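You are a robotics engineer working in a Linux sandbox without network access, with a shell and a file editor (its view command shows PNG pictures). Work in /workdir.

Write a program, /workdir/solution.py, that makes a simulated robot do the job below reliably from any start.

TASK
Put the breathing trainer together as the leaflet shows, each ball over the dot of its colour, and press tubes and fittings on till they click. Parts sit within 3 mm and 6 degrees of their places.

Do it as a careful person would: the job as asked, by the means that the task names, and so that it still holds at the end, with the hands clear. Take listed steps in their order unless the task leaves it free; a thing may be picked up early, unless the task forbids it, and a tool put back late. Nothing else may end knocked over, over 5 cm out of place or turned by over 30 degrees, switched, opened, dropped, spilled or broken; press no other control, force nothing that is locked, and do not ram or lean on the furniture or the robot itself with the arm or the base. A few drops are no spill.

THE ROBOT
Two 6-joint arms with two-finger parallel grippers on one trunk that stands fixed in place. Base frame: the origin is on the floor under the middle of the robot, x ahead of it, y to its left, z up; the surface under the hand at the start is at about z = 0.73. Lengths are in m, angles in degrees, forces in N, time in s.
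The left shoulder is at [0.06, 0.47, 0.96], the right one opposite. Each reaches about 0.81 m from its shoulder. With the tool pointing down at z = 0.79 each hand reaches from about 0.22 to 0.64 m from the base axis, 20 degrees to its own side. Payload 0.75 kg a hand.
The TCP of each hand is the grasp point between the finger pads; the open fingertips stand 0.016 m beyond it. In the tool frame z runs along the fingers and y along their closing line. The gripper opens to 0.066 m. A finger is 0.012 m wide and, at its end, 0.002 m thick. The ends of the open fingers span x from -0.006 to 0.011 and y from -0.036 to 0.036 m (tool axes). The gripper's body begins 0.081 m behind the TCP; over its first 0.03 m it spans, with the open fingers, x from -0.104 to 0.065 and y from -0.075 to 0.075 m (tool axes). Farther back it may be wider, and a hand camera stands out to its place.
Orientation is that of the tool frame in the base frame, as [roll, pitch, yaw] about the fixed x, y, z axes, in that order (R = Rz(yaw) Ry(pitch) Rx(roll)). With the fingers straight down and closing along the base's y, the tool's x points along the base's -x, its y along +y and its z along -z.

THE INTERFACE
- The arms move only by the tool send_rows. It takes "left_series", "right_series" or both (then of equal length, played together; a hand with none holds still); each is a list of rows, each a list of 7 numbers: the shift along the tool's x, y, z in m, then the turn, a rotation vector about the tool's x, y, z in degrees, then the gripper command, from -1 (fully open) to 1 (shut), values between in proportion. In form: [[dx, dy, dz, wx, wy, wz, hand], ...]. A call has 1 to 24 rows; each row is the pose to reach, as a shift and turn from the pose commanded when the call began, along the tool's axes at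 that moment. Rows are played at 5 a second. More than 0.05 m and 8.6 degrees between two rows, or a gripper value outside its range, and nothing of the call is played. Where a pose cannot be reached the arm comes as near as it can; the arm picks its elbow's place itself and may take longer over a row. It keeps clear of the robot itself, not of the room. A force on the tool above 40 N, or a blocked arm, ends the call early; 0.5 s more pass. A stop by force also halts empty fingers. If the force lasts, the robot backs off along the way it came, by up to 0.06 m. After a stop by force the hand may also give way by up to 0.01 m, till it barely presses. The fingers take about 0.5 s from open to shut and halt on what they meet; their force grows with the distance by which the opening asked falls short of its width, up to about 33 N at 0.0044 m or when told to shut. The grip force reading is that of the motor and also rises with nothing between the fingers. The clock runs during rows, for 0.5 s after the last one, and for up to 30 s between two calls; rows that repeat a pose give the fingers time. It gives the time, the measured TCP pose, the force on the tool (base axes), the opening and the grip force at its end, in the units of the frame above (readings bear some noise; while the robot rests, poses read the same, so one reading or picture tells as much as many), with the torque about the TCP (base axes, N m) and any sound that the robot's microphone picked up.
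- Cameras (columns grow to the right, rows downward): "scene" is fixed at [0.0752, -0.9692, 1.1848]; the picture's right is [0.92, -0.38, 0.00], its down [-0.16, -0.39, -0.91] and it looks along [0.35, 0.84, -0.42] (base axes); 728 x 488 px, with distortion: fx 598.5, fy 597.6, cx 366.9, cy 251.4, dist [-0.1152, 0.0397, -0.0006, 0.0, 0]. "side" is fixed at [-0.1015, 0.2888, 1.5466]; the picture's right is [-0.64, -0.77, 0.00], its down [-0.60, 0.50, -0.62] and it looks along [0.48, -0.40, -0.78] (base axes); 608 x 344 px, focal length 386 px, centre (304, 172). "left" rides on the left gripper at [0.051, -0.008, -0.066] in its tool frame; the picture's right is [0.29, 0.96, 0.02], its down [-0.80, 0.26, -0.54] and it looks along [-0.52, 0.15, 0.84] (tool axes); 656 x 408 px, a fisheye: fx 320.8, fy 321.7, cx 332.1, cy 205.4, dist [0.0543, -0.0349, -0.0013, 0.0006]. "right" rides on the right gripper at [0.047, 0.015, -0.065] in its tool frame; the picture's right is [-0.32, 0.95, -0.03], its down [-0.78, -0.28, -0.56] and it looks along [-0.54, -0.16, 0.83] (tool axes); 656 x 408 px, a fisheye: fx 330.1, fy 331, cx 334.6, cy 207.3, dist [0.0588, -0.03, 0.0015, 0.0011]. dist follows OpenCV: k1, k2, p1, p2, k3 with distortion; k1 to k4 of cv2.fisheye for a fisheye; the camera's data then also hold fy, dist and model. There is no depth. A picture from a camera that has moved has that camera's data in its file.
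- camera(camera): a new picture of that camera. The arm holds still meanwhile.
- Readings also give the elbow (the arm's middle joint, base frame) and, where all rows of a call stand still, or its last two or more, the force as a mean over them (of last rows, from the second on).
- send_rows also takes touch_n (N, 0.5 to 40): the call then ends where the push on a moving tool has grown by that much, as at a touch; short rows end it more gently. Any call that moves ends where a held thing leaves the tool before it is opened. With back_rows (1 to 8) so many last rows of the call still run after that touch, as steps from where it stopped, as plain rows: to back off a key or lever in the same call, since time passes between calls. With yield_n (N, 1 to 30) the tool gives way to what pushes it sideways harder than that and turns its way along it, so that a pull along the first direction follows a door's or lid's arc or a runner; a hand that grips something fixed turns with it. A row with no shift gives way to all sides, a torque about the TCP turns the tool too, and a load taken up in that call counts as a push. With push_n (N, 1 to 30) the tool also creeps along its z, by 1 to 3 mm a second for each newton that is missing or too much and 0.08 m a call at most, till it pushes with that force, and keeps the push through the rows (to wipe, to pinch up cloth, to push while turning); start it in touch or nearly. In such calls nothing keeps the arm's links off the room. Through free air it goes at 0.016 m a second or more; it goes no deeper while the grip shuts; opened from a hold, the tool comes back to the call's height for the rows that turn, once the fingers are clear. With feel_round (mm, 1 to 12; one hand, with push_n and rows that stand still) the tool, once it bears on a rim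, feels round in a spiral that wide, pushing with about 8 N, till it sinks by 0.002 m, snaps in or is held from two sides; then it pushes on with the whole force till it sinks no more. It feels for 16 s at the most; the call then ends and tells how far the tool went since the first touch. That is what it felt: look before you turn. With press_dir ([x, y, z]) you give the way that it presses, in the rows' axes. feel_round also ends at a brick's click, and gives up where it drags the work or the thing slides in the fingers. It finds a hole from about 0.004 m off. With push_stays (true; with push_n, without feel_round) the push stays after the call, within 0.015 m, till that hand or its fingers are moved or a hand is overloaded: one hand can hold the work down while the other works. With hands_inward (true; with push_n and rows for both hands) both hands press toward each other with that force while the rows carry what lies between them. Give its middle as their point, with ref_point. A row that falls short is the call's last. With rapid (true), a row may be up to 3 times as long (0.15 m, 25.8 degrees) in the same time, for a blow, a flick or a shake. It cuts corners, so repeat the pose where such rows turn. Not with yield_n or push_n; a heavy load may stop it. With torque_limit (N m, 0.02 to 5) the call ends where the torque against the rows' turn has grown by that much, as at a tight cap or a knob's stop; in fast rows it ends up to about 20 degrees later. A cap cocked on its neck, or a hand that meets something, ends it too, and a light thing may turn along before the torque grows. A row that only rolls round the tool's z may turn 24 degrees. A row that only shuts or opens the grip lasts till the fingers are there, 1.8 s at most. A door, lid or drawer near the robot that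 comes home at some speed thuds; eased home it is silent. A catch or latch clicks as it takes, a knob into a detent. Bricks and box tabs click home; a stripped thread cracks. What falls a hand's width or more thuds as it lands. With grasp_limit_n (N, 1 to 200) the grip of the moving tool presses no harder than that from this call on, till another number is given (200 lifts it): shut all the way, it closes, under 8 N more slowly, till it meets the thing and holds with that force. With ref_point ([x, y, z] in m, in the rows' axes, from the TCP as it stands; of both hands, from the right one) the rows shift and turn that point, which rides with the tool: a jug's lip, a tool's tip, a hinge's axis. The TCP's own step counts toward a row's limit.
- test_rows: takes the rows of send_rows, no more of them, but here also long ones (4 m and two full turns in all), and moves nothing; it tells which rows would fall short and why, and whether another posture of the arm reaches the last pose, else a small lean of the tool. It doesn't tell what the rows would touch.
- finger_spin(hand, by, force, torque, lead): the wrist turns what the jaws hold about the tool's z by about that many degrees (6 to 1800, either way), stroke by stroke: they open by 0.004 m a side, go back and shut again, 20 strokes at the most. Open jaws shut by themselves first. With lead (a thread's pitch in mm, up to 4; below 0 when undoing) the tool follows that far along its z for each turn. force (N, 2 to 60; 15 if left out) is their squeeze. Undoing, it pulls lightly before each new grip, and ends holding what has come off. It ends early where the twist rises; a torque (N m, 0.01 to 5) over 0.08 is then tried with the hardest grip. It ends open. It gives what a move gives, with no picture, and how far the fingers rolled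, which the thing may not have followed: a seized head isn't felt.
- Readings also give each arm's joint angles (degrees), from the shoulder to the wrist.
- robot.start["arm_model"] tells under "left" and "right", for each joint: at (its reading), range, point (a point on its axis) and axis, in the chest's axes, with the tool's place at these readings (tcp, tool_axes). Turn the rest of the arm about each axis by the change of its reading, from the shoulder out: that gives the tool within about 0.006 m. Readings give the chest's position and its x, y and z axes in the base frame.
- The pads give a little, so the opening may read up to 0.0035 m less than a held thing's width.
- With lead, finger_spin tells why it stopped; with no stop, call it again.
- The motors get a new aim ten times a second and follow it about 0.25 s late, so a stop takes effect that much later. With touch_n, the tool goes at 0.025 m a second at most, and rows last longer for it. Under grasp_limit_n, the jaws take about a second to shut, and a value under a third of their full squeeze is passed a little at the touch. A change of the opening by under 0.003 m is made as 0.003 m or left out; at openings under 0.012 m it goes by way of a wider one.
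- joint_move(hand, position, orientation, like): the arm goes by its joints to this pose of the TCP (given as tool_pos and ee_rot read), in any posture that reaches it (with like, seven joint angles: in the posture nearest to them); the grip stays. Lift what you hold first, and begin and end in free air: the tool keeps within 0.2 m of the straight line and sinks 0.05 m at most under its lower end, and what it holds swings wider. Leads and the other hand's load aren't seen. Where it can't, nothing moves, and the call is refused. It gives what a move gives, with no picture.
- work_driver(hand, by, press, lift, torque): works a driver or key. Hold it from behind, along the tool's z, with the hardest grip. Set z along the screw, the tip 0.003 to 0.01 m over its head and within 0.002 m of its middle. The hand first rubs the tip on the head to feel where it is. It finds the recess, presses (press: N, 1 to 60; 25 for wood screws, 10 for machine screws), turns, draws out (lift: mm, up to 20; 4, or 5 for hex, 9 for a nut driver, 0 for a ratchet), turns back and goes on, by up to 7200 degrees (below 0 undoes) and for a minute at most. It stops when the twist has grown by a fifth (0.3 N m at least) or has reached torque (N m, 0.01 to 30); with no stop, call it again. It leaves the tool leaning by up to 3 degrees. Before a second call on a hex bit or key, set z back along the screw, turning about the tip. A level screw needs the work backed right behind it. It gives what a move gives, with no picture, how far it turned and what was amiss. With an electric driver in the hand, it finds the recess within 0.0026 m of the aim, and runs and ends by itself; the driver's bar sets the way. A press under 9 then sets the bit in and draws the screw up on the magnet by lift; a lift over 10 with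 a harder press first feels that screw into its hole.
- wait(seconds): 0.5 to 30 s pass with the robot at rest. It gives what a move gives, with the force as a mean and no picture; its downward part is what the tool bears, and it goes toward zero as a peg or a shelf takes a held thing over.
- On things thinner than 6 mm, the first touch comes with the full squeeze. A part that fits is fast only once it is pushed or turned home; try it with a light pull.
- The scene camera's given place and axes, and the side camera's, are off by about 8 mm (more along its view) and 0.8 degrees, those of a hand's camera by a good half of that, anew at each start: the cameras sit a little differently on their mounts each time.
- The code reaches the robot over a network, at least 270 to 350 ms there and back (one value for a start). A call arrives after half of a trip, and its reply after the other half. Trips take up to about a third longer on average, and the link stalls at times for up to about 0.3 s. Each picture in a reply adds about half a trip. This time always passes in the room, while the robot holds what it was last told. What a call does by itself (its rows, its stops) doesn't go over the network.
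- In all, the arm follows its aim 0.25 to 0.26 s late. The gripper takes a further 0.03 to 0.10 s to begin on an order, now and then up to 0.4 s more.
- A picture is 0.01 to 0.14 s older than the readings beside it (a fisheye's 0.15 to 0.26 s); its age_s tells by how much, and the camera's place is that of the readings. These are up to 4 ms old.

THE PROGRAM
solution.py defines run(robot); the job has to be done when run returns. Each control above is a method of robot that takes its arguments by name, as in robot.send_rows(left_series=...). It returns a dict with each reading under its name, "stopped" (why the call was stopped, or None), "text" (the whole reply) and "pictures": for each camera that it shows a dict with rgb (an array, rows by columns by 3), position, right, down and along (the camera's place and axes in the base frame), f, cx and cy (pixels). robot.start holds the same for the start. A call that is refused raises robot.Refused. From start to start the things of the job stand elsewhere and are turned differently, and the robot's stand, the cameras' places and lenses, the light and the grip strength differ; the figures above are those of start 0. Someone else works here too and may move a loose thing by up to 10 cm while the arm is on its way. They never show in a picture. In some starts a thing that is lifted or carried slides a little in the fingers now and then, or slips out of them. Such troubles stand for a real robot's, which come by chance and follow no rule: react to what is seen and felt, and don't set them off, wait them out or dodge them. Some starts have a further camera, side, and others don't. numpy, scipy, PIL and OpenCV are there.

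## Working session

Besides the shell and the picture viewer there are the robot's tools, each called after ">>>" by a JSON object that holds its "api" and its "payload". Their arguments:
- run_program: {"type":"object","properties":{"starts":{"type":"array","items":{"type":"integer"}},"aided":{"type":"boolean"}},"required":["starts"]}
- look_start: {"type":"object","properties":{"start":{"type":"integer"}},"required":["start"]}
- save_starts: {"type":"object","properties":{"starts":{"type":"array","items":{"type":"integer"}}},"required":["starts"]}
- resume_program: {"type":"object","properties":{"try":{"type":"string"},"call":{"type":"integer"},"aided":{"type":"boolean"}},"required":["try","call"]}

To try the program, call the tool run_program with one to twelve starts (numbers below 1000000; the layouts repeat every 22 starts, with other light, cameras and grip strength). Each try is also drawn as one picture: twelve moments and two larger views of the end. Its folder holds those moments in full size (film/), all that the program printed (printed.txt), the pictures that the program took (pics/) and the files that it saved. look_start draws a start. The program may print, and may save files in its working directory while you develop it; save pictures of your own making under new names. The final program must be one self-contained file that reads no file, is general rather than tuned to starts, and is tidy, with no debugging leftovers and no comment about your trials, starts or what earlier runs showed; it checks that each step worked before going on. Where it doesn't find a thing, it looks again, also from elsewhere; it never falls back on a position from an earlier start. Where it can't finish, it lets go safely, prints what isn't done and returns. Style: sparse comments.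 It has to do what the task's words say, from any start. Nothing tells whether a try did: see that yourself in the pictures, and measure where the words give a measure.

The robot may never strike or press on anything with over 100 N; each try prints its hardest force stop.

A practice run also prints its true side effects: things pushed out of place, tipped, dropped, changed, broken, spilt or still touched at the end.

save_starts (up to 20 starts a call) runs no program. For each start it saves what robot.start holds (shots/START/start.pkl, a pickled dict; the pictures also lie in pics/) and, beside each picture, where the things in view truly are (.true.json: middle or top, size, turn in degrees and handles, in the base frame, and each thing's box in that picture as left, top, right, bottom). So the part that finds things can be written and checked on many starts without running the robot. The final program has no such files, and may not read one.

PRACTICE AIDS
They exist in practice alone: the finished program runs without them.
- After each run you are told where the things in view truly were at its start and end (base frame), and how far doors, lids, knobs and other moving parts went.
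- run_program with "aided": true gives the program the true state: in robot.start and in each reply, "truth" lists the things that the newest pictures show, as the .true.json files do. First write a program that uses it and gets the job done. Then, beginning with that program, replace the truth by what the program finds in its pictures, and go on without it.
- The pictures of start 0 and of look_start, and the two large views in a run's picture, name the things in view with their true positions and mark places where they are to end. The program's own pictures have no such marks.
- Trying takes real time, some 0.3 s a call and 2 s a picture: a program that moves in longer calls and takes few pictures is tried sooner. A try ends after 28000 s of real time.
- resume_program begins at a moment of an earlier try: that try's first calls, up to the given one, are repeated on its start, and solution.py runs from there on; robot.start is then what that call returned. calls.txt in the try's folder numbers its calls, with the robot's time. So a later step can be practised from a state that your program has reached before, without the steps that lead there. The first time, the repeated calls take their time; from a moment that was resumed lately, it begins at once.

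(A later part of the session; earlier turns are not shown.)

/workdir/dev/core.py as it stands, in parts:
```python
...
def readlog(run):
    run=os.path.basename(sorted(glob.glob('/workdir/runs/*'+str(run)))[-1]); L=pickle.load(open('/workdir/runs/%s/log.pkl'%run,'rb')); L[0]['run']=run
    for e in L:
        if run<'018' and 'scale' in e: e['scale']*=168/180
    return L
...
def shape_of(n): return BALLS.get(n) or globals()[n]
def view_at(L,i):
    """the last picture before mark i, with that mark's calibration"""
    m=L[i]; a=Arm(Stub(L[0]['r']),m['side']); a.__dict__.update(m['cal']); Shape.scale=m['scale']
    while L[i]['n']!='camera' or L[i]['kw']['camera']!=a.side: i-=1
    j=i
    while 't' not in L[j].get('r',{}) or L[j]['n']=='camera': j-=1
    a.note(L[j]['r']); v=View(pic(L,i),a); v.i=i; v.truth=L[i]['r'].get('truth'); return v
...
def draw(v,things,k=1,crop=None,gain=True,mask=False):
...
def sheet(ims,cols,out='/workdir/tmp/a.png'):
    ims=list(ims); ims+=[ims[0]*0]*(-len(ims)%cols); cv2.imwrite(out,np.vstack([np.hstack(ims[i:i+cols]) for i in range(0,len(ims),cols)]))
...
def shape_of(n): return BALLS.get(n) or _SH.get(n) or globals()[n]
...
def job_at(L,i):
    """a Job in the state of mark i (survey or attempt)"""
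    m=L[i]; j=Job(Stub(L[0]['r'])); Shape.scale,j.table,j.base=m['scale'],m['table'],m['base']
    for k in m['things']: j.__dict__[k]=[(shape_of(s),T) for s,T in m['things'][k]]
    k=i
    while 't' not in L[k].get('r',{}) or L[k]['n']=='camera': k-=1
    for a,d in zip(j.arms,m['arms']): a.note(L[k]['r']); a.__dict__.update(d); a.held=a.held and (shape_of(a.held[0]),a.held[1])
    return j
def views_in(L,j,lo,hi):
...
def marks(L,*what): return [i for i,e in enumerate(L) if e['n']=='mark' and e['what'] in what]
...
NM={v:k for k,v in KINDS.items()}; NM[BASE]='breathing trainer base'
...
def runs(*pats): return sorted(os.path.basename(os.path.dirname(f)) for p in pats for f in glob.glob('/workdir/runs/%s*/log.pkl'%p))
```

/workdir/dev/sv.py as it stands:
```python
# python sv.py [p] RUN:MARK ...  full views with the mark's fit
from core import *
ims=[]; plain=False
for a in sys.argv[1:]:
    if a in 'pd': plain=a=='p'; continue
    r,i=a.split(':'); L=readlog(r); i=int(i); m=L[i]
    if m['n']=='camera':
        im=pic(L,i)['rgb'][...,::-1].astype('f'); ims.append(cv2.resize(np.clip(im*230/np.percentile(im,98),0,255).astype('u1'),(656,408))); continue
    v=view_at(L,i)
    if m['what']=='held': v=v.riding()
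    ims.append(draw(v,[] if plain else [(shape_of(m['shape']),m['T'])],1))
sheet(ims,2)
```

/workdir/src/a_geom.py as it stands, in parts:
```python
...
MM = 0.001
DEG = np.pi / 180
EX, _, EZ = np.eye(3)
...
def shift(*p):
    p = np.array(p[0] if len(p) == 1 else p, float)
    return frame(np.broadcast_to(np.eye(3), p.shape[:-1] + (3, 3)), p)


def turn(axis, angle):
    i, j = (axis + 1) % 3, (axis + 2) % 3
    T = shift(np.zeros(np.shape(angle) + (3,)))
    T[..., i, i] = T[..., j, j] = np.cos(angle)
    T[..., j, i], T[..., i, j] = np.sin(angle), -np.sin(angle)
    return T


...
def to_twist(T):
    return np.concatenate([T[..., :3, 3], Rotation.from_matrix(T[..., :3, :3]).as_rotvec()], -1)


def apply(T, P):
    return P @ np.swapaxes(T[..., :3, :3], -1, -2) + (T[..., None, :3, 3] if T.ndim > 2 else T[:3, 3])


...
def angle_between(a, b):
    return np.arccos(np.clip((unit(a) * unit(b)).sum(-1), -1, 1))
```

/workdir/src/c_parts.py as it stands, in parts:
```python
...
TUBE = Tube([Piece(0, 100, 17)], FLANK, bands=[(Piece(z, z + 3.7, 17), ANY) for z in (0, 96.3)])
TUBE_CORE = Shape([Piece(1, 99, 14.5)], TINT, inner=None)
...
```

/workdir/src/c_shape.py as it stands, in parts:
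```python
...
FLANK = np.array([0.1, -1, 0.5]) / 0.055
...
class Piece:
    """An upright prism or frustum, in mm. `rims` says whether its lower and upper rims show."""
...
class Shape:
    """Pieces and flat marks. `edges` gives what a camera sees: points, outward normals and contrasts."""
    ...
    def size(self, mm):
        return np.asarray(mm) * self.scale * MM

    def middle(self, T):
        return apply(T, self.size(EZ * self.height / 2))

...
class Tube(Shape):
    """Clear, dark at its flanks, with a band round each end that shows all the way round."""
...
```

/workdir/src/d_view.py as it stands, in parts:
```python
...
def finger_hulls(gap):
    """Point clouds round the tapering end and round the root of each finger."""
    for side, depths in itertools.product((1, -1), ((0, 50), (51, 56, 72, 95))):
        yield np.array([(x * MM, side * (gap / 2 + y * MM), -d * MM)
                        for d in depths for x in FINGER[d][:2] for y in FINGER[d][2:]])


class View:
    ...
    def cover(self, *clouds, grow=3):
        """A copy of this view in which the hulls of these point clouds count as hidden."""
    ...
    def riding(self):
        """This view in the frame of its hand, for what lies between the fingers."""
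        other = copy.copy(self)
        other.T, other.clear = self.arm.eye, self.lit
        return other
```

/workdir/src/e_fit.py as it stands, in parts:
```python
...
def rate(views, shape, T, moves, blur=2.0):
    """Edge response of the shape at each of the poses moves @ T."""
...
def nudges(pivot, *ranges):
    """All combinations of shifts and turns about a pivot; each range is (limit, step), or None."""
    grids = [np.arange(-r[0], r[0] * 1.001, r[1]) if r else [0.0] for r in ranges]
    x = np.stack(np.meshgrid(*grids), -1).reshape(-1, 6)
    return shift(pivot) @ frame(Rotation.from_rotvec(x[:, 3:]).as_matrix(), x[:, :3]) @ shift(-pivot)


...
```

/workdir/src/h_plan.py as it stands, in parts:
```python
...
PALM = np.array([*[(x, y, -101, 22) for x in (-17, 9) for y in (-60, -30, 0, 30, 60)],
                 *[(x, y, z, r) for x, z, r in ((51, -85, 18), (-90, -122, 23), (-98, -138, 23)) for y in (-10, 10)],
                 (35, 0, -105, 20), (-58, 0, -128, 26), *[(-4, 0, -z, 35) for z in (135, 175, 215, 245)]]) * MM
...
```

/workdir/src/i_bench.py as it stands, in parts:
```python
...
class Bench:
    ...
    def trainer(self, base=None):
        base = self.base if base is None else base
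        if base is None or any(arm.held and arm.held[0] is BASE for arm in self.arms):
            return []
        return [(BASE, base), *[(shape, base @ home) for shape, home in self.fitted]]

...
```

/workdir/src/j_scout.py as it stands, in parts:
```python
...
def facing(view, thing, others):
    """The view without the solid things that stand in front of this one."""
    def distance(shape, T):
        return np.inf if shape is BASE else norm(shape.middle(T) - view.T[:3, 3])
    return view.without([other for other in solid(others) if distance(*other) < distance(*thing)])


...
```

```bash
cd /workdir/dev; python rep.py 025_start258 held,joint,peck,stuck,shut,down,sight,truth 340 420 | cut -c1-170;  python rep.py 025_start256 held,joint,peck,stuck,shut,down,sight,truth 375 456 | cut -c1-170
```

```text
341 shut 31.1
342   TRUTH send_rows tube(386,298,799) t90 y-120
345 held l TUBE 0.40 0.25 [-1.7 -1.5 -7. ] [-0.8 -3.1  4.6] 
346   TRUTH send_rows tube(489,191,893) t116 y44
348   TRUTH send_rows tube(360,52,867) t173 y33
352 held l TUBE 0.41 0.41 [ 1.4 -0.4 -0.4] [-0.6  1.8 -0.2] 
354 joint l TUBE [ 0.3 -0.1  0.6] [-0.5 -0.1  0. ] 95/223
355   TRUTH send_rows tube(359,54,832) t175 y33
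358 held l TUBE 0.42 0.43 [-0.2 -0.5  0.5] [ 0.3 -0.3  0.4] 
364 joint l TUBE [ 0.7 -0.7  0.4] [-1.3 -0.8 -0.2] 96/221 24/118
365   TRUTH send_rows tube(358,56,827) t174 y33
367   TRUTH send_rows tube(357,54,825) t174 y33
368 peck 0 TUBE [-0.2 -0.3 23.5] lean 41
374 stuck 0 TUBE [ 0.9 -1.5 23.4] lean 41
378 held l TUBE 0.34 0.34 [ 0.4 -1.8 -0.4] [1.4 0.1 1.7] 
389 joint l TUBE [0.1 0.7 0.2] [ 0.6 -0.2  0.1] 96/217 23/118 21/124
390   TRUTH send_rows tube(355,57,827) t172 y34
392 peck 1 TUBE [-0.5 -0.1 25.9] lean 42
398 stuck 1 TUBE [ 0.5 -1.8 23.6] lean 42
399   TRUTH send_rows tube(356,55,833) t172 y34
402 held l TUBE 0.35 0.32 [ 0.9 -0.1  1.2] [-0.3  1.6 -0.1] 
407 joint l TUBE [-0.4  0.6 -0.1] [0.5 0.4 0.1] 83/215 29/128
409   TRUTH send_rows tube(359,58,825) t174 y33
410 peck 2 TUBE [ 0.3  0.4 23.5] lean 40
416 stuck 2 TUBE [ 1.5 -1.5 23.4] lean 40
420 held l TUBE 0.42 0.41 [ 0.3 -0.5  0.9] [0.7 0.6 0.6] 
375 sight l TUBE 0.47 327.0 [-0.2  0.  -0. ] [ 0.1 -0.  -0. ] TUBE(540,139,744) t89 y69
379 down [ 0.9 -0.1 -1. ] lean 29
381 shut 31.1
382   TRUTH send_rows tube(542,136,783) t90 y160
385 held l TUBE 0.52 0.52 [ 0.6 -0.4  0. ] [ 0.2 -0.4  0.3] 
386   TRUTH send_rows tube(406,0,837) t21 y33
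387   TRUTH send_rows tube(372,-15,851) t4 y44
391 held l TUBE 0.39 0.39 [-0.6  0.3 -0.5] [-0.1 -1.1 -0.2] 
393 joint l TUBE [-0. -0.  0.] [ 0.3 -0.1 -0. ] 125/295
394   TRUTH send_rows tube(370,-16,820) t5 y44
397 held l TUBE 0.42 0.42 [ 0.1 -0.2  0.9] [0.2 0.6 0.4] 
403 joint l TUBE [-1.6 -0.6 -1.5] [ 0.3 -0.1  0.3] 123/291 51/120
404   TRUTH send_rows tube(372,-15,816) t5 y44
406   TRUTH send_rows tube(371,-14,813) t5 y44
407 peck 0 TUBE [-1.1  0.2 22.7] lean 61
408   TRUTH send_rows tube(374,-16,810) t5 y44
411   TRUTH send_rows seat(373,-13,751) t5 y76
413 stuck 0 TUBE [ 2.9 -1.6 20.1] lean 62
414   TRUTH send_rows tube(374,-15,819) t5 y44
417 held l TUBE 0.43 0.42 [-0.  -0.6 -2.6] [ 0.2 -1.7  0.5] 
426 joint l TUBE [-0.3 -0.  -0.1] [ 0.2 -0.2  0.1] 147/293 27/117 19/122
429 peck 1 TUBE [ 0.1 -0.6 23.8] lean 63
430   TRUTH send_rows tube(370,-16,810) t7 y44
435 stuck 1 TUBE [ 1.8 -1.  22.1] lean 64
436   TRUTH send_rows tube(369,-18,817) t7 y45
439 held l TUBE 0.36 0.37 [ 0.2  0.  -0.5] [ 0.  -0.2  0. ] 
444 joint l TUBE [-0.2 -0.2 -0.2] [ 0.1 -0.  -0. ] 119/292 22/127
448 peck 2 TUBE [-0.2 -1.  23. ] lean 63
454 stuck 2 TUBE [ 1.5 -0.6 22.3] lean 64
```

```bash
cd /workdir/dev; python sv.py 025_start258:345 025_start258:358 025_start256:385 025_start256:397; cat sj.py; cat ../src/c_shape.py | sed -n 1,183p
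```

```text
# python sj.py ZOOM CROP p|d RUN:MARK...   the views of a joint mark
from core import *
k=float(sys.argv[1]); crop=int(sys.argv[2]); ims=[]
for a in sys.argv[4:]:
    r,i=a.split(':'); L=readlog(r); i=int(i); m=L[i]; j=job_at(L,max(q for q in marks(L,'attempt') if q<i)); sh=shape_of(m['shape'])
    for side,idx,T in m['cams']:
        v=views_in(L,j,idx-1,idx+1)[0]; v.T=T
        if sys.argv[3]=='p': ims.append(cv2.getRectSubPix(draw(v,[],k),(crop,crop),tuple(map(float,(v.pixels(sh.middle(m['T']))+.5)*k))))
        else: ims.append(draw(v,[(sh,m['T'])]+[(shape_of(s),m['base']@h) for s,h in m['fitted'][-1:]],k,crop))
sheet(ims,min(len(ims),1500//crop))

# ---------------------------------------------------------------- shapes

# Weights on log RGB that grow from outside an edge to inside it; zero stands for any contrast.
ANY = np.zeros(3)
BRIGHT = np.array([1, 1, 1]) / 0.45
WHITE = np.array([0.4, 0.4, 0.7]) / 0.35
BLUE = np.array([-0.7, -0.3, 1]) / 0.25
LABEL = np.array([1, 0, 0]) / 0.4
DOT = np.array([0, 0, -1]) / 0.4
TEAL = np.array([-1, 0.4, 0.6]) / 0.35
TINT = np.array([-0.2, -0.8, 1]) / 0.05
FLANK = np.array([0.1, -1, 0.5]) / 0.055
COLOURS = {"red": np.array([1, -0.7, -0.3]) / 0.6, "yellow": np.array([0.4, 0.6, -1]) / 0.5,
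           "green": np.array([-0.3, 1, -0.7]) / 0.25}


def ring(hx, hy, corner):
    """Points round an ellipse (no corner given) or a rounded rectangle, and their tangents."""
    if corner is None:
        t = np.linspace(0, 2 * np.pi, int(np.clip(2 * max(hx, hy), 12, 32)), endpoint=False)
        P, D = np.c_[hx * np.cos(t), hy * np.sin(t)], np.c_[-hx * np.sin(t), hy * np.cos(t)]
    else:
        P, D = [], []
        for k, (a, b) in enumerate([(hx, hy), (hy, hx)] * 2):
            y = np.linspace(corner - b, b - corner, int((b - corner) / 2.5) + 3)[1:-1]
            t = np.linspace(0, np.pi / 2, 6)[1:-1] if corner else np.zeros(0)
            R = turn(2, k * np.pi / 2)[:2, :2].T
            P.append(np.r_[np.c_[a + 0 * y, y], np.c_[np.cos(t), np.sin(t)] * corner + [a - corner, b - corner]] @ R)
            D.append(np.r_[np.c_[0 * y, 1 + 0 * y], np.c_[-np.sin(t), np.cos(t)]] @ R)
        P, D = np.concatenate(P), np.concatenate(D)
    return np.c_[P, 0 * P[:, 0]], unit(np.c_[D, 0 * D[:, 0]])


class Piece:
    """An upright prism or frustum, in mm. `rims` says whether its lower and upper rims show."""

    def __init__(self, z0, z1, hx, hy=None, corner=None, at=(0, 0), top=None, rims=(True, True)):
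        hy = hx if hy is None else hy
        self.z, self.at, self.rims, self.corner = (z0, z1), np.array(at, float), rims, corner
        self.half = np.array([(hx, hy), top or (hx, hy)], float)
        rim, self.tangent = ring(hx, hy, corner)
        self.low = rim + [*at, z0]
        self.high = rim * [*(self.half[1] / self.half[0]), 0] + [*at, z1]
        self.normal = unit(np.cross(self.tangent, self.high - self.low))

    def distance(self, P):
        z0, z1 = self.z
        half = self.half[0]
        if (half != self.half[1]).any():
            half = half + np.clip((P[..., 2:] - z0) / (z1 - z0), 0, 1) * (self.half[1] - half)
        r = half.min(-1) if self.corner is None else self.corner
        dx, dy = np.abs(P[..., 0] - self.at[0]) - half[..., 0] + r, np.abs(P[..., 1] - self.at[1]) - half[..., 1] + r
        side = np.hypot(np.maximum(dx, 0), np.maximum(dy, 0)) + np.minimum(np.maximum(dx, dy), 0) - r
        end = np.maximum(z0 - P[..., 2], P[..., 2] - z1)
        return np.hypot(np.maximum(side, 0), np.maximum(end, 0)) + np.minimum(np.maximum(side, end), 0)

    def flanks(self, eye):
        """The lines along which the side turns away from the eye."""
        f = (self.normal * (eye - self.low)).sum(1)
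        n = int((self.z[1] - self.z[0]) / 3)
        for i in np.nonzero((f * np.roll(f, -1) < 0) & (n > 1))[0]:
            j = (i + 1) % len(f)
            a, b, out = [V[i] + (V[j] - V[i]) * f[i] / (f[i] - f[j]) for V in (self.low, self.high, self.normal)]
            yield a + (b - a) * (np.arange(n)[:, None] + 0.5) / n, unit(b - a), out


class Shape:
    """Pieces and flat marks. `edges` gives what a camera sees: points, outward normals and contrasts."""
    STEPS = np.r_[1.5, 3.5, np.arange(6, 125, 6)]
    scale = 0.965

    def __init__(self, pieces, contrast=ANY, marks=(), bands=(), inner=ANY, scale=None):
        if scale:
            self.scale = scale
        self.pieces, self.contrast, self.marks, self.bands, self.inner = pieces, contrast, marks, bands, inner
        self.corners = np.concatenate([V for p in pieces for V in (p.low, p.high)])
        self.height = self.corners[:, 2].max()

    def size(self, mm):
        return np.asarray(mm) * self.scale * MM

    def middle(self, T):
        return apply(T, self.size(EZ * self.height / 2))

    def distance(self, P):
        return self.size(np.min([p.distance(P / self.size(1)) for p in self.pieces], 0))

    def blocked(self, P, way):
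        steps = self.STEPS[self.STEPS < np.ptp(self.corners, axis=0).max() * (len(self.pieces) > 1)]
        return (self.distance(self.size(P[:, None] + way[:, None] * steps[:, None])) < -0.1 * MM).any(1)

    def lines(self, eye):
        for p in self.pieces:
            front = (p.normal * (eye - p.low)).sum(1) > 0
            for shown, rim, sign, z in zip(p.rims, (p.low, p.high), (-1, 1), p.z):
                cap = sign * (eye[2] - z) > 0
                if shown and cap:
                    yield rim[~front], p.tangent[~front], p.normal[~front] * [1, 1, 0], self.contrast
                    if self.inner is not None:
                        yield rim[front], p.tangent[front], p.normal[front] * [1, 1, 0], self.inner
                elif shown:
                    yield rim[front], p.tangent[front], sign * (p.high - p.low)[front], self.contrast
            for line in p.flanks(eye):
                yield *line, self.contrast
        for mark, contrast in self.marks:
            if (eye[2] - mark.z[0]) * (mark.z[1] - mark.z[0]) > 0:
                yield mark.low, mark.tangent, mark.normal, contrast
        for band, contrast in self.bands:
            front = (band.normal * unit(eye - band.low)).sum(1) > 0.2
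            for rim, sign in ((band.low, -1), (band.high, 1)):
                yield rim[front], band.tangent[front], sign * EZ, contrast

    def raw_edges(self, eye):
        lines = [np.broadcast_arrays(*line) for line in self.lines(eye)]
        P, tangent, out, contrast = (np.concatenate(part) for part in zip(*lines))
        back = unit(eye - P)
        m = unit(np.cross(tangent, back))
        return P, m * np.sign((m * out).sum(1, keepdims=True)), contrast, back

    def edges(self, eye):
        P, m, contrast, back = self.raw_edges(eye / self.size(1))
        seen = ~self.blocked(P + 0.3 * m, back)
        inner = self.blocked(P + m, -back) & (contrast == self.contrast).all(1)
        if self.inner is None:
            seen &= ~inner
        else:
            contrast[inner] = self.inner
        return self.size(P[seen]), m[seen], contrast[seen]


class Ball(Shape):
    def edges(self, eye):
        r = self.size(self.height / 2)
        d = norm(eye - r * EZ)
        t = np.linspace(0, 2 * np.pi, 32, endpoint=False)
        m = np.c_[np.cos(t), np.sin(t), 0 * t] * np.sqrt(1 - (r / d) ** 2) + EZ * r / d
        m = m @ along(0, eye - r * EZ)[:3, :3].T
        return r * (EZ + m), m, np.tile(self.contrast, (len(m), 1))


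class Tube(Shape):
    """Clear, dark at its flanks, with a band round each end that shows all the way round."""

    def lines(self, eye):
        def thinned(P, *rest):
            gone = np.cumsum(norm(np.diff(unit(P - eye), axis=0), axis=1))
            keep = np.nonzero(np.diff(gone // 0.011, prepend=-1))[0]
            return [a[keep] for a in np.broadcast_arrays(P, *rest)]

        for P, tangent, out in self.pieces[0].flanks(eye):
            yield thinned(np.linspace(P[0], P[-1], 80), tangent, out, self.contrast)
        radial = turn(2, np.linspace(0, 2 * np.pi, 96))[:, :3, 0]
        for band, contrast in self.bands:
            for z, sign in zip(band.z, (-1, 1)):
                yield thinned(band.half[0, 0] * radial + z * EZ, np.cross(EZ, radial), sign * EZ, contrast)

    def edges(self, eye):
        P, m, contrast, _ = self.raw_edges(eye / self.size(1))
        return self.size(P), m, contrast


class Assembly(Shape):
    """Upright parts at their places on the first one; the `loose` shapes among them only hide the others."""

    def __init__(self, parts, loose):
        super().__init__(parts[0][0].pieces)
        self.parts, self.loose = [(shape, T[:3, 3]) for shape, T in parts], loose

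    def lines(self, eye):
        for shape, at in (part for part in self.parts if part[0] not in self.loose):
            P, m, contrast = (a[::3 if isinstance(shape, Tube) else 1] for a in shape.edges(eye - at))
            rays = (at + P)[:, None] + unit(eye - at - P)[:, None] * np.arange(1, 150, 5)[:, None] * MM
            seen = np.ones(len(P), bool)
            for other, place in self.parts:
                if place is not at and not isinstance(other, Tube):
                    box = place + other.size(other.corners)
                    near = ((rays > box.min(0)) & (rays < box.max(0))).all(-1)
                    seen[np.nonzero(near)[0][other.distance(rays[near] - place) < 0.3 * MM]] = False
            yield (at + P)[seen], m[seen], contrast[seen]

    def edges(self, eye):
        return [np.concatenate(part) for part in zip(*self.lines(eye))]
```

View /workdir/tmp/a.png

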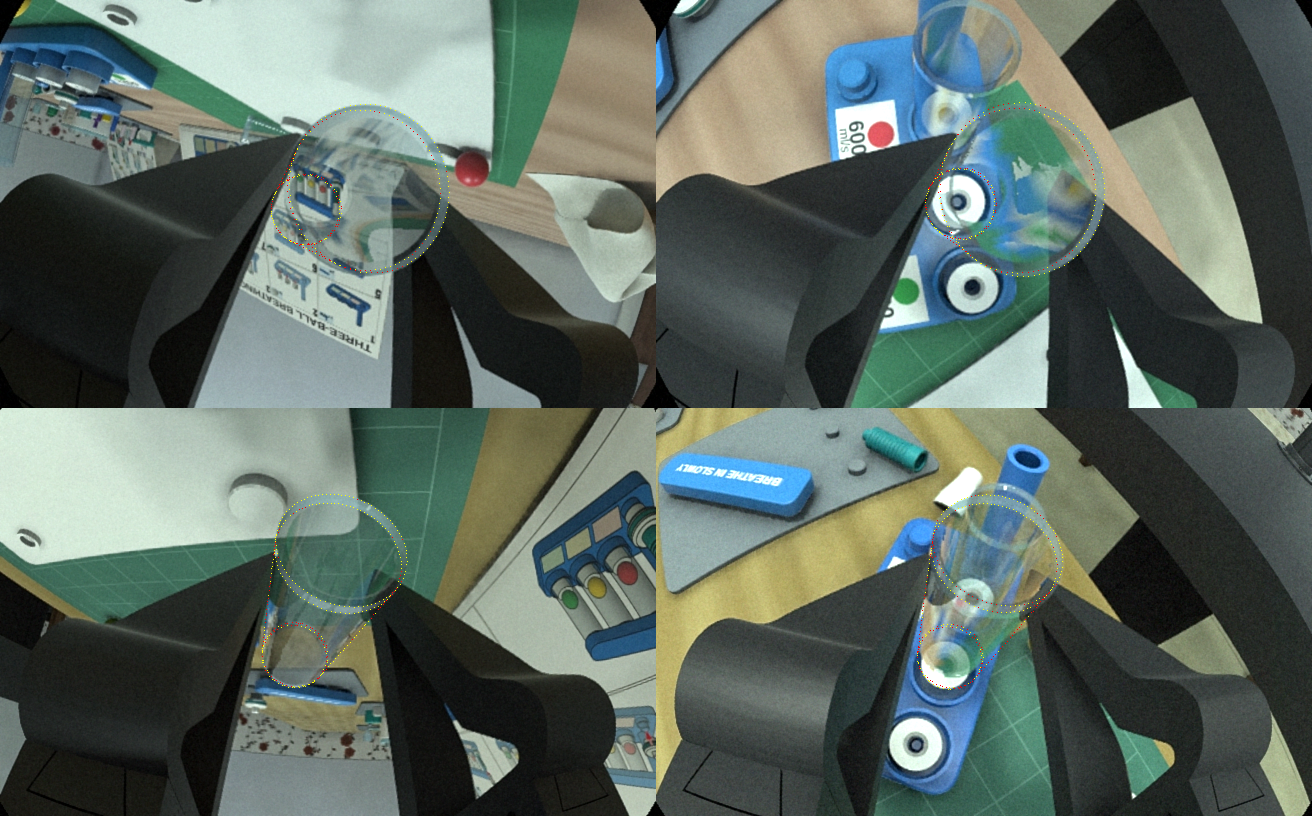

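```bash
cd /workdir/dev; python sj.py 2 480 d 025_start258:389 025_start256:426
```

```text
(no output)
```

View /workdir/tmp/a.png

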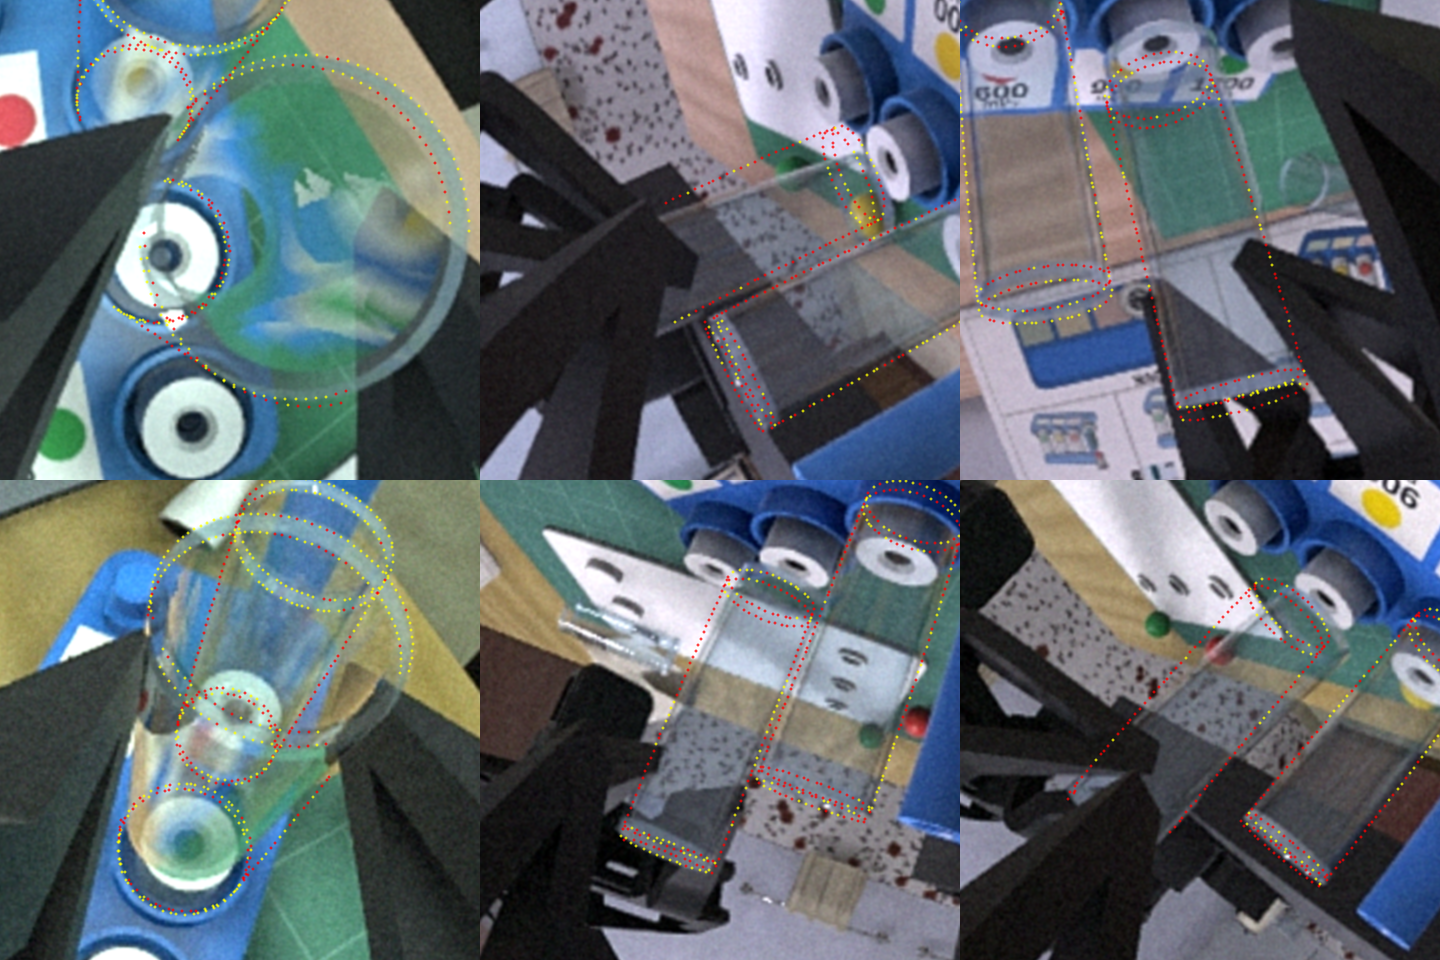

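```bash
cd /workdir/dev; cat ../src/d_view.py; cat > t41.py <<'EOF'
# collect tube joints with truth -> tmp/joints.pkl (indices only)
from core import *
def cases(run,shape='TUBE'):
    L=readlog(run)
    for i in marks(L,'joint'):
        m=L[i]
        if m['shape']!=shape or len(m['cams'])<2: continue
        Shape.scale=m['scale']; sh=shape_of(shape); k=i
        tr=[t for _,idx,_ in m['cams'] for t in L[idx]['r'].get('truth') or []]
        b=[t for t in tr if t['name'].endswith('trainer base')]; c=[t for t in tr if t['name']==NM[sh]]
        if not b or not c: continue
        t=b[0]; B=shift(t['centre'])@turn(2,t['yaw']*DEG); B[2,3]-=t['size'][2]/2
        t=min(c,key=lambda t:norm(sh.middle(m['T'])-t['centre']))
        j=job_at(L,max(q for q in marks(L,'attempt') if q<i)); j.base=m['base']; j.fitted=[(shape_of(s),h) for s,h in m['fitted']]
        arm=j.arms[m['side']=='right']; vs=[]
        hand=[apply(m['pose'],P) for P in (*finger_hulls(m['gap']),PALM[:10,:3]*[1.8,1.3,0.9])]
        for n,(side,idx,T) in enumerate(m['cams']):
            v=views_in(L,j,idx-1,idx+1)[0]
            if n: v=v.cover(*hand); v.T=m['base']@inv(m['after'])@T if False else T
            vs.append(v)
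        views_in(L,j,m['cams'][0][1]-1,m['cams'][0][1]); arm.held=sh,m['held']
        yield dict(run=run,i=i,job=j,arm=arm,own=vs[0],others=vs[1:],true=apply(inv(B),np.array(t['centre'])),tilt=min(t['tilt'],180-t['tilt']),m=m)
def err(c,T,base): 
    sh=c['arm'].held[0]
    return np.r_[(apply(inv(base),sh.middle(T))-c['true'])*1000,angle_between(T[:3,2],base[:3,2])/DEG-c['tilt']]
if __name__=='__main__':
    E=[]
    for run in runs('02'):
        for c in cases(run):
            e=err(c,c['m']['T'],c['m']['base']); E.append(e)
            if norm(e[:2])>2.2 or abs(e[3])>2.2: print(run,c['i'],len(c['others']),e.round(1),'endon %.0f'%(1000*norm((inv(c['m']['held'])@c['arm'].eye)[:2,3])))
    E=np.array(E); print(len(E),E.mean(0),E.std(0))
EOF
OMP_NUM_THREADS=1 python t41.py
```

```text
# ---------------------------------------------------------------- pictures

# A finger's extent in x and y at some distances behind its tip, in mm.
FINGER = {0: (-5, 5.2, -0.2, 1.5), 50: (-22.8, 15.1, 4.3, 23.1), 51: (-23, 21, 4, 24), 56: (-26, 30, 4, 28),
          72: (-29, 31, 4, 32), 95: (-22, 22, 4, 32)}


def camera_frame(picture):
    axes = np.array([picture["right"], picture["down"], picture["along"]]).T
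    return frame(Rotation.from_matrix(axes).as_matrix(), picture["position"])


def sample(image, uv, how=cv2.INTER_LINEAR):
    """Image values at any array of pixel positions; zero outside."""
    flat = uv.reshape(-1, 2).astype(np.float32)
    padded = np.concatenate([flat, np.zeros((-len(flat) % 1024 + 1024, 2), np.float32)]).reshape(-1, 1024, 2)
    out = cv2.remap(image, padded, None, how)
    return out.reshape(-1, *image.shape[2:])[:len(flat)].reshape(*uv.shape[:-1], *image.shape[2:])


def finger_hulls(gap):
    """Point clouds round the tapering end and round the root of each finger."""
    for side, depths in itertools.product((1, -1), ((0, 50), (51, 56, 72, 95))):
        yield np.array([(x * MM, side * (gap / 2 + y * MM), -d * MM)
                        for d in depths for x in FINGER[d][:2] for y in FINGER[d][2:]])


class View:
    """A hand camera's picture with the arm's state at the time."""

    def __init__(self, picture, arm):
        self.rgb, self.arm, self.q, self.gap = picture["rgb"], arm, arm.q.copy(), arm.gap
        self.f, self.c = np.array([picture["f"], picture["fy"]]), np.array([picture["cx"], picture["cy"]])
        self.k = picture["dist"]
        v, u = np.indices(self.rgb.shape[:2])
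        self.lit = (np.hypot(u - self.c[0], v - self.c[1]) < 320).astype(np.uint8)
        self.lit[[0, -1]] = 0
        self.place()

    def place(self):
        self.T, self.clear = self.arm.eye, self.lit
        self.clear = self.cover(*finger_hulls(self.gap)).clear
        self.T = self.arm.pose(self.q) @ self.arm.eye

    def bend(self, t2):
        k = self.k
        return 1 + t2 * (k[0] + t2 * (k[1] + t2 * (k[2] + t2 * k[3])))

    def project(self, P):
        r = np.hypot(P[..., 0], P[..., 1]) + 1e-9
        t = np.minimum(np.arctan2(r, P[..., 2]), 1.5)
        return P[..., :2] * (t * self.bend(t * t) / r)[..., None] * self.f + self.c

    def pixels(self, P):
        return self.project(apply(inv(self.T), P))

    def shows(self, P):
        return sample(self.clear, self.pixels(P), cv2.INTER_NEAREST) > 0

    @functools.lru_cache(16)
    def blurred(self, sigma):
        return cv2.GaussianBlur(self.rgb.astype(np.float32), (0, 0), sigma)

    def cover(self, *clouds, grow=3):
        """A copy of this view in which the hulls of these point clouds count as hidden."""
        other = copy.copy(self)
        mask = np.zeros_like(self.clear)
        for P in clouds:
            P = apply(inv(self.T), P)
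            P = unit(P[P[:, 2] > MM])
            if len(P) > 2:
                rim = P[cv2.convexHull(np.float32(P[:, :2] / P[:, 2:]), returnPoints=False)[:, 0]]
                rim = np.linspace(rim, np.roll(rim, -1, 0), 12, axis=1).reshape(-1, 3)
                cv2.fillPoly(mask, [self.project(rim).round().astype(np.int32)], 1)
        other.clear = self.clear * (1 - cv2.dilate(mask, np.ones((2 * grow + 1,) * 2)))
        return other

    def without(self, things):
        return self.cover(*[apply(T, shape.size(np.r_[p.low, p.high])) for shape, T in things for p in shape.pieces])

    def riding(self):
        """This view in the frame of its hand, for what lies between the fingers."""
        other = copy.copy(self)
        other.T, other.clear = self.arm.eye, self.lit
        return other

020_start240 465 1 [ 2.4  0.4 -0.7 -0.6] endon 50
020_start240 488 2 [ 2.5 -0.1 -0.3 -3.8] endon 50
020_start243 341 1 [ 0.5 -0.1 -0.4 -2.6] endon 33
020_start247 413 1 [ 31.9   7.  -14.8  -9.8] endon 16
020_start247 605 1 [ 2.3  2.5 -5.6 -0.6] endon 64
020_start247 618 2 [ 5.7  4.2 -6.7 -0.7] endon 64
020_start247 647 3 [ 6.8  7.5 -7.6  0.6] endon 64
020_start247 670 2 [-0.   5.2 -7.5  0.7] endon 64
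025_start256 314 1 [-0.2 -0.7 -3.7 -2.4] endon 63
025_start256 339 2 [-0.5 -0.3 -3.1 -3.5] endon 63
025_start256 403 1 [-0.2  1.2 -2.5 -4.6] endon 50
025_start256 426 2 [ 3.3  0.5 -1.3 -3.4] endon 51
025_start256 444 1 [ 3.5  1.  -1.1 -6. ] endon 52
025_start256 463 1 [ 1.8  0.2 -1.  -5.1] endon 51
025_start256 482 1 [ 2.3  0.5 -1.2 -4.8] endon 51
025_start256 501 1 [ 2.5  1.3 -1.  -5.6] endon 51
025_start256 520 1 [ 0.2  0.9 -3.1 -3.4] endon 51
025_start258 364 1 [ 1.4 -4.9  0.4 -3.1] endon 21
025_start258 389 2 [ 1.1 -6.1  0.9 -3.8] endon 24
025_start258 407 1 [-0.1 -5.2  0.6 -5.9] endon 23
025_start258 425 1 [-0.7 -4.5  0.4 -4.5] endon 24
025_start258 444 1 [-0.9 -3.9  0.5 -5.4] endon 23
025_start258 463 1 [-1.3 -4.8  0.6 -3.3] endon 23
025_start258 482 1 [-2.1 -6.  -0.3 -4.3] endon 24
025_start265 339 1 [ 0.9 -0.8 -1.3 -2.3] endon 14
025_start268 311 1 [ 1.4  0.9  2.  -2.9] endon 39
106 [ 0.54 -0.1  -1.49 -0.94] [3.32 1.88 2.13 1.88]
```

```bash
cd /workdir/dev; cat > t42.py <<'EOF'
from t41 import *
from multiprocessing import Pool
cv2.setNumThreads(1)
FL=Tube([Piece(0,100,17)],FLANK)
def variants(c):
    m=c['m']; sh=TUBE; pose=m['T']; j=c['job']; thing=(sh,pose)
    vs=[facing(v,thing,j.trainer()) for v in c['others']]
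    top=apply(pose,sh.size(100*EZ))
    moves=nudges(top,(2*MM,MM),(2*MM,MM),None,(9*DEG,.75*DEG),(9*DEG,.75*DEG),None)
    x=to_twist(shift(-top)@moves@shift(top)); pen=np.square(x/np.array([2*MM]*3+[6*DEG]*3)).sum(1)
    R={'t1.5':rate(vs,TUBE,pose,moves,1.5),'t2.5':rate(vs,TUBE,pose,moves,2.5),'f1.5':rate(vs,FL,pose,moves,1.5),'f2.5':rate(vs,FL,pose,moves,2.5),'c':rate(vs,TUBE_CORE,pose,moves,3.5)}
    R['t+c']=R['t1.5']+.5*R['c']
    out={'log':err(c,pose,m['base'])}
    for k,r in R.items(): out[k]=err(c,moves[(r-0.02*pen).argmax()]@pose,m['base'])
    return out
def one(run): return [(run,c['i'],len(c['others']),variants(c)) for c in cases(run)]
if __name__=='__main__':
    A=sum(Pool(2).map(one,[r for r in runs('02') if '247' not in r]),[])
    for k in A[0][3]:
        for n in (1,2):
            E=np.array([a[3][k] for a in A if a[2]==n]); d=norm(E[:,:2],axis=1); print(k,n,len(E),'mid rms %.2f >2: %d  tilt rms %.2f >2.5: %d'%(np.sqrt((d**2).mean()),(d>2).sum(),np.sqrt((E[:,3]**2).mean()),(abs(E[:,3])>2.5).sum()))
    for a in A:
        e=a[3]['t+c']
        if norm(e[:2])>2.2 or abs(e[3])>2.5: print(a[:3],a[3]['log'].round(1),e.round(1))
EOF
OMP_NUM_THREADS=1 timeout 570 python t42.py
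```

```text
log 1 92 mid rms 1.67 >2: 11  tilt rms 1.86 >2.5: 14
log 2 6 mid rms 3.10 >2: 3  tilt rms 2.98 >2.5: 4
t1.5 1 92 mid rms 2.30 >2: 39  tilt rms 1.79 >2.5: 17
t1.5 2 6 mid rms 2.38 >2: 3  tilt rms 2.01 >2.5: 2
t2.5 1 92 mid rms 2.49 >2: 39  tilt rms 2.21 >2.5: 24
t2.5 2 6 mid rms 2.38 >2: 2  tilt rms 1.61 >2.5: 1
f1.5 1 92 mid rms 4.51 >2: 67  tilt rms 4.26 >2.5: 48
f1.5 2 6 mid rms 3.18 >2: 3  tilt rms 2.84 >2.5: 2
f2.5 1 92 mid rms 4.00 >2: 61  tilt rms 3.75 >2.5: 44
f2.5 2 6 mid rms 2.44 >2: 4  tilt rms 2.46 >2.5: 2
c 1 92 mid rms 6.14 >2: 90  tilt rms 5.27 >2.5: 76
c 2 6 mid rms 4.51 >2: 6  tilt rms 2.47 >2.5: 2
t+c 1 92 mid rms 3.28 >2: 53  tilt rms 2.38 >2.5: 27
t+c 2 6 mid rms 2.26 >2: 3  tilt rms 2.21 >2.5: 3
('020_start238', 303, 1) [-0.3 -1.  -2.2  0.3] [-1.6 -2.  -2.2  1.5]
('020_start238', 457, 1) [ 1.2  0.  -0.3 -0.6] [-2.4 -3.9 -0.2  2.9]
('020_start240', 488, 2) [ 2.5 -0.1 -0.3 -3.8] [-0.6 -3.5  0.2  3.1]
('020_start240', 568, 1) [ 0.6  0.1  0.2 -0.7] [-0.8 -3.7  0.3  2.9]
('020_start240', 630, 1) [ 0.   0.3 -0.3  0.3] [-1.1 -2.9 -0.2  2.8]
('020_start241', 309, 1) [ 0.4 -0.5 -1.7  0.2] [-1.7 -5.7 -1.4  5.8]
('020_start241', 468, 1) [ 0.6 -0.3  0.2  0.2] [3.9 1.8 0.3 4.9]
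('020_start243', 277, 1) [-0.1  0.6 -1.7  0.3] [-0.3 -3.  -1.6  2.7]
('020_start243', 341, 1) [ 0.5 -0.1 -0.4 -2.6] [-1.4 -5.7 -0.1  3. ]
('020_start243', 466, 1) [ 0.8 -0.1  0.8 -0.5] [2.6 1.3 0.8 2.1]
('020_start244', 425, 1) [ 0.3  0.  -0.  -0.6] [-1.8 -4.2  0.1  3.4]
('020_start246', 304, 1) [-0.5 -0.5 -1.5  0.2] [-1.7 -3.2 -1.5  2.2]
('020_start246', 396, 1) [-0.8 -0.6 -2.5 -0.8] [-1.1 -2.3 -2.5  0.1]
('020_start246', 461, 1) [ 0.4  0.4 -0.7 -0.6] [-1.6 -3.7 -0.6  2.4]
('020_start250', 362, 1) [-0.1 -0.9 -1.5 -0.2] [-0.9 -2.3 -1.5  0.5]
('022_start239', 312, 1) [ 0.9  0.7 -0.2  0.5] [ 2.3  2.7 -0.2  2.9]
('022_start239', 436, 1) [-0.8 -0.9 -0.7 -0.9] [-1.2 -2.5 -0.7  0.2]
('022_start242', 374, 1) [-0.3 -0.9 -1.2  0.1] [-0.8 -2.4 -1.2  0.8]
('022_start242', 437, 1) [-0.3 -0.7 -0.4  0.2] [-0.8 -4.8 -0.3  4.3]
('022_start245', 430, 1) [-0.9 -0.4 -2.1 -0.3] [-2.3 -0.8 -2.1  0.1]
('022_start245', 494, 1) [ 1.2 -1.4  0.3  0.3] [-2.  -2.8  0.3  2.6]
('022_start248', 439, 1) [-1.  -1.5 -1.4  0.2] [-0.7 -2.9 -1.4  0.2]
('022_start249', 447, 1) [ 0.3 -0.4 -0.1  0.6] [ 1.8  3.6 -0.   3.3]
('022_start249', 781, 1) [-0.5  0.2  0.5  0. ] [-1.2  5.8  0.6  4.6]
('022_start251', 341, 1) [ 0.8 -0.4 -0.6  0.2] [-0.6 -4.6 -0.5  3.8]
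('022_start252', 435, 1) [ 0.1 -0.4 -0.  -0.5] [-1.8 -1.8 -0.   0.4]
('022_start253', 424, 1) [-0.9 -0.6 -0.2  0.1] [-1.5  1.8 -0.2  2.3]
('022_start254', 383, 1) [-1.1 -1.4 -0.6 -0.2] [-1.   6.3 -0.1  6.9]
('022_start254', 444, 1) [-0.4  0.5 -0.1  0.2] [-1.6 -2.1 -0.1  2.6]
('025_start253', 414, 1) [-0.7 -0.4 -2.   0.3] [ 1.1  4.  -1.8  4.3]
('025_start256', 339, 2) [-0.5 -0.3 -3.1 -3.5] [-2.3 -0.8 -3.1 -2.8]
('025_start256', 426, 2) [ 3.3  0.5 -1.3 -3.4] [-2.  -1.3 -1.3 -1.6]
('025_start256', 444, 1) [ 3.5  1.  -1.1 -6. ] [-1.6 -1.7 -0.9 -1.5]
('025_start256', 463, 1) [ 1.8  0.2 -1.  -5.1] [-0.3  6.4 -0.5  1.2]
('025_start256', 482, 1) [ 2.3  0.5 -1.2 -4.8] [-0.8  4.2 -1.  -0. ]
('025_start256', 501, 1) [ 2.5  1.3 -1.  -5.6] [-0.4  8.1 -0.4  2.9]
('025_start256', 674, 1) [ 0.6  1.   0.2 -0.6] [4.2 8.8 0.6 6.6]
('025_start258', 364, 1) [ 1.4 -4.9  0.4 -3.1] [-7.1 -6.2  1.2  5.4]
('025_start258', 389, 2) [ 1.1 -6.1  0.9 -3.8] [ 0.1 -1.4  0.9 -3. ]
('025_start258', 407, 1) [-0.1 -5.2  0.6 -5.9] [ 0.7 -3.6  0.7 -4.4]
('025_start258', 425, 1) [-0.7 -4.5  0.4 -4.5] [-0.5  3.3  0.8  1.2]
('025_start258', 444, 1) [-0.9 -3.9  0.5 -5.4] [ 0.1 -2.9  0.6 -3.9]
('025_start258', 463, 1) [-1.3 -4.8  0.6 -3.3] [ 0.9 -3.4  0.6 -3.5]
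('025_start258', 587, 1) [-0.6  0.3 -0.7  0.4] [-2.2 -1.7 -0.7  2. ]
('025_start258', 692, 1) [-1.3 -0.3 -1.4 -0.7] [-1.9 -1.5 -1.4 -0.7]
('025_start260', 584, 1) [-0.4  0.4 -0.7 -0.2] [-3.1 -1.5 -0.7  1.7]
('025_start262', 308, 1) [-0.1  0.1 -0.7 -0.6] [-1.2  3.2 -0.6  1.7]
('025_start262', 428, 1) [-0.   0.7 -0.2  0.2] [-0.1 -1.1 -0.1  2.6]
('025_start263', 320, 1) [ 0.4  0.4 -0.4 -0.8] [ 1.1  4.6 -0.2  3.9]
('025_start265', 339, 1) [ 0.9 -0.8 -1.3 -2.3] [-0.1 -2.8 -1.3 -0.2]
('025_start266', 439, 1) [-0.4 -0.5 -1.4  0.3] [-1.2 -4.1 -1.3  3.2]
('025_start266', 503, 1) [ 0.8  0.3 -0.8 -0.8] [-0.9 -2.4 -0.7  2.9]
```

```bash
cd /workdir/dev; cat > hv.py <<'EOF'
# python hv.py p|d RUN:MARK...  zoomed held views
from core import *
ims=[]
for a in sys.argv[2:]:
    r,i=a.split(':'); L=readlog(r); i=int(i); m=L[i]; v=view_at(L,i).riding(); sh=shape_of(m['shape'])
    im=draw(v,[(sh,m['T'])] if sys.argv[1]=='d' else [],2); ims.append(cv2.getRectSubPix(im,(400,500),(680.,390.)))
    P=m['pose']@m['T']; print(a,'tilt',P[:3,2]/DEG)
sheet(ims,4)
EOF
python hv.py p 025_start256:385 025_start256:391 025_start256:397 025_start256:417 025_start258:345 025_start258:352 025_start258:358 025_start258:378; python rep.py 025_start258 sight,down,truth 325 345 | cut -c1-150
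```

```text
025_start256:385 tilt [20.28 53.59 -0.45]
025_start256:391 tilt [-0.17 -0.82 57.29]
025_start256:397 tilt [ 0.24  0.87 57.29]
025_start256:417 tilt [-0.19 -1.15 57.28]
025_start258:345 tilt [-48.15  30.38  -6.46]
025_start258:352 tilt [ 1.81  1.27 57.25]
025_start258:358 tilt [-0.55  0.35 57.29]
025_start258:378 tilt [-1.37  2.38 57.23]
331 sight l TUBE 0.39 225.0 [ 5.1 -4.8 -3.2] [-1.1 -2.3 -0.5] TUBE(386,300,756) t92 y150
336 sight l TUBE 0.30 321.0 [-1.6  1.1  1.2] [-0.3 -0.5 -0. ] TUBE(384,301,757) t93 y150
339 down [-1.2 -0.6 -0.2] lean 53
342   TRUTH send_rows tube(386,298,799) t90 y-120
```

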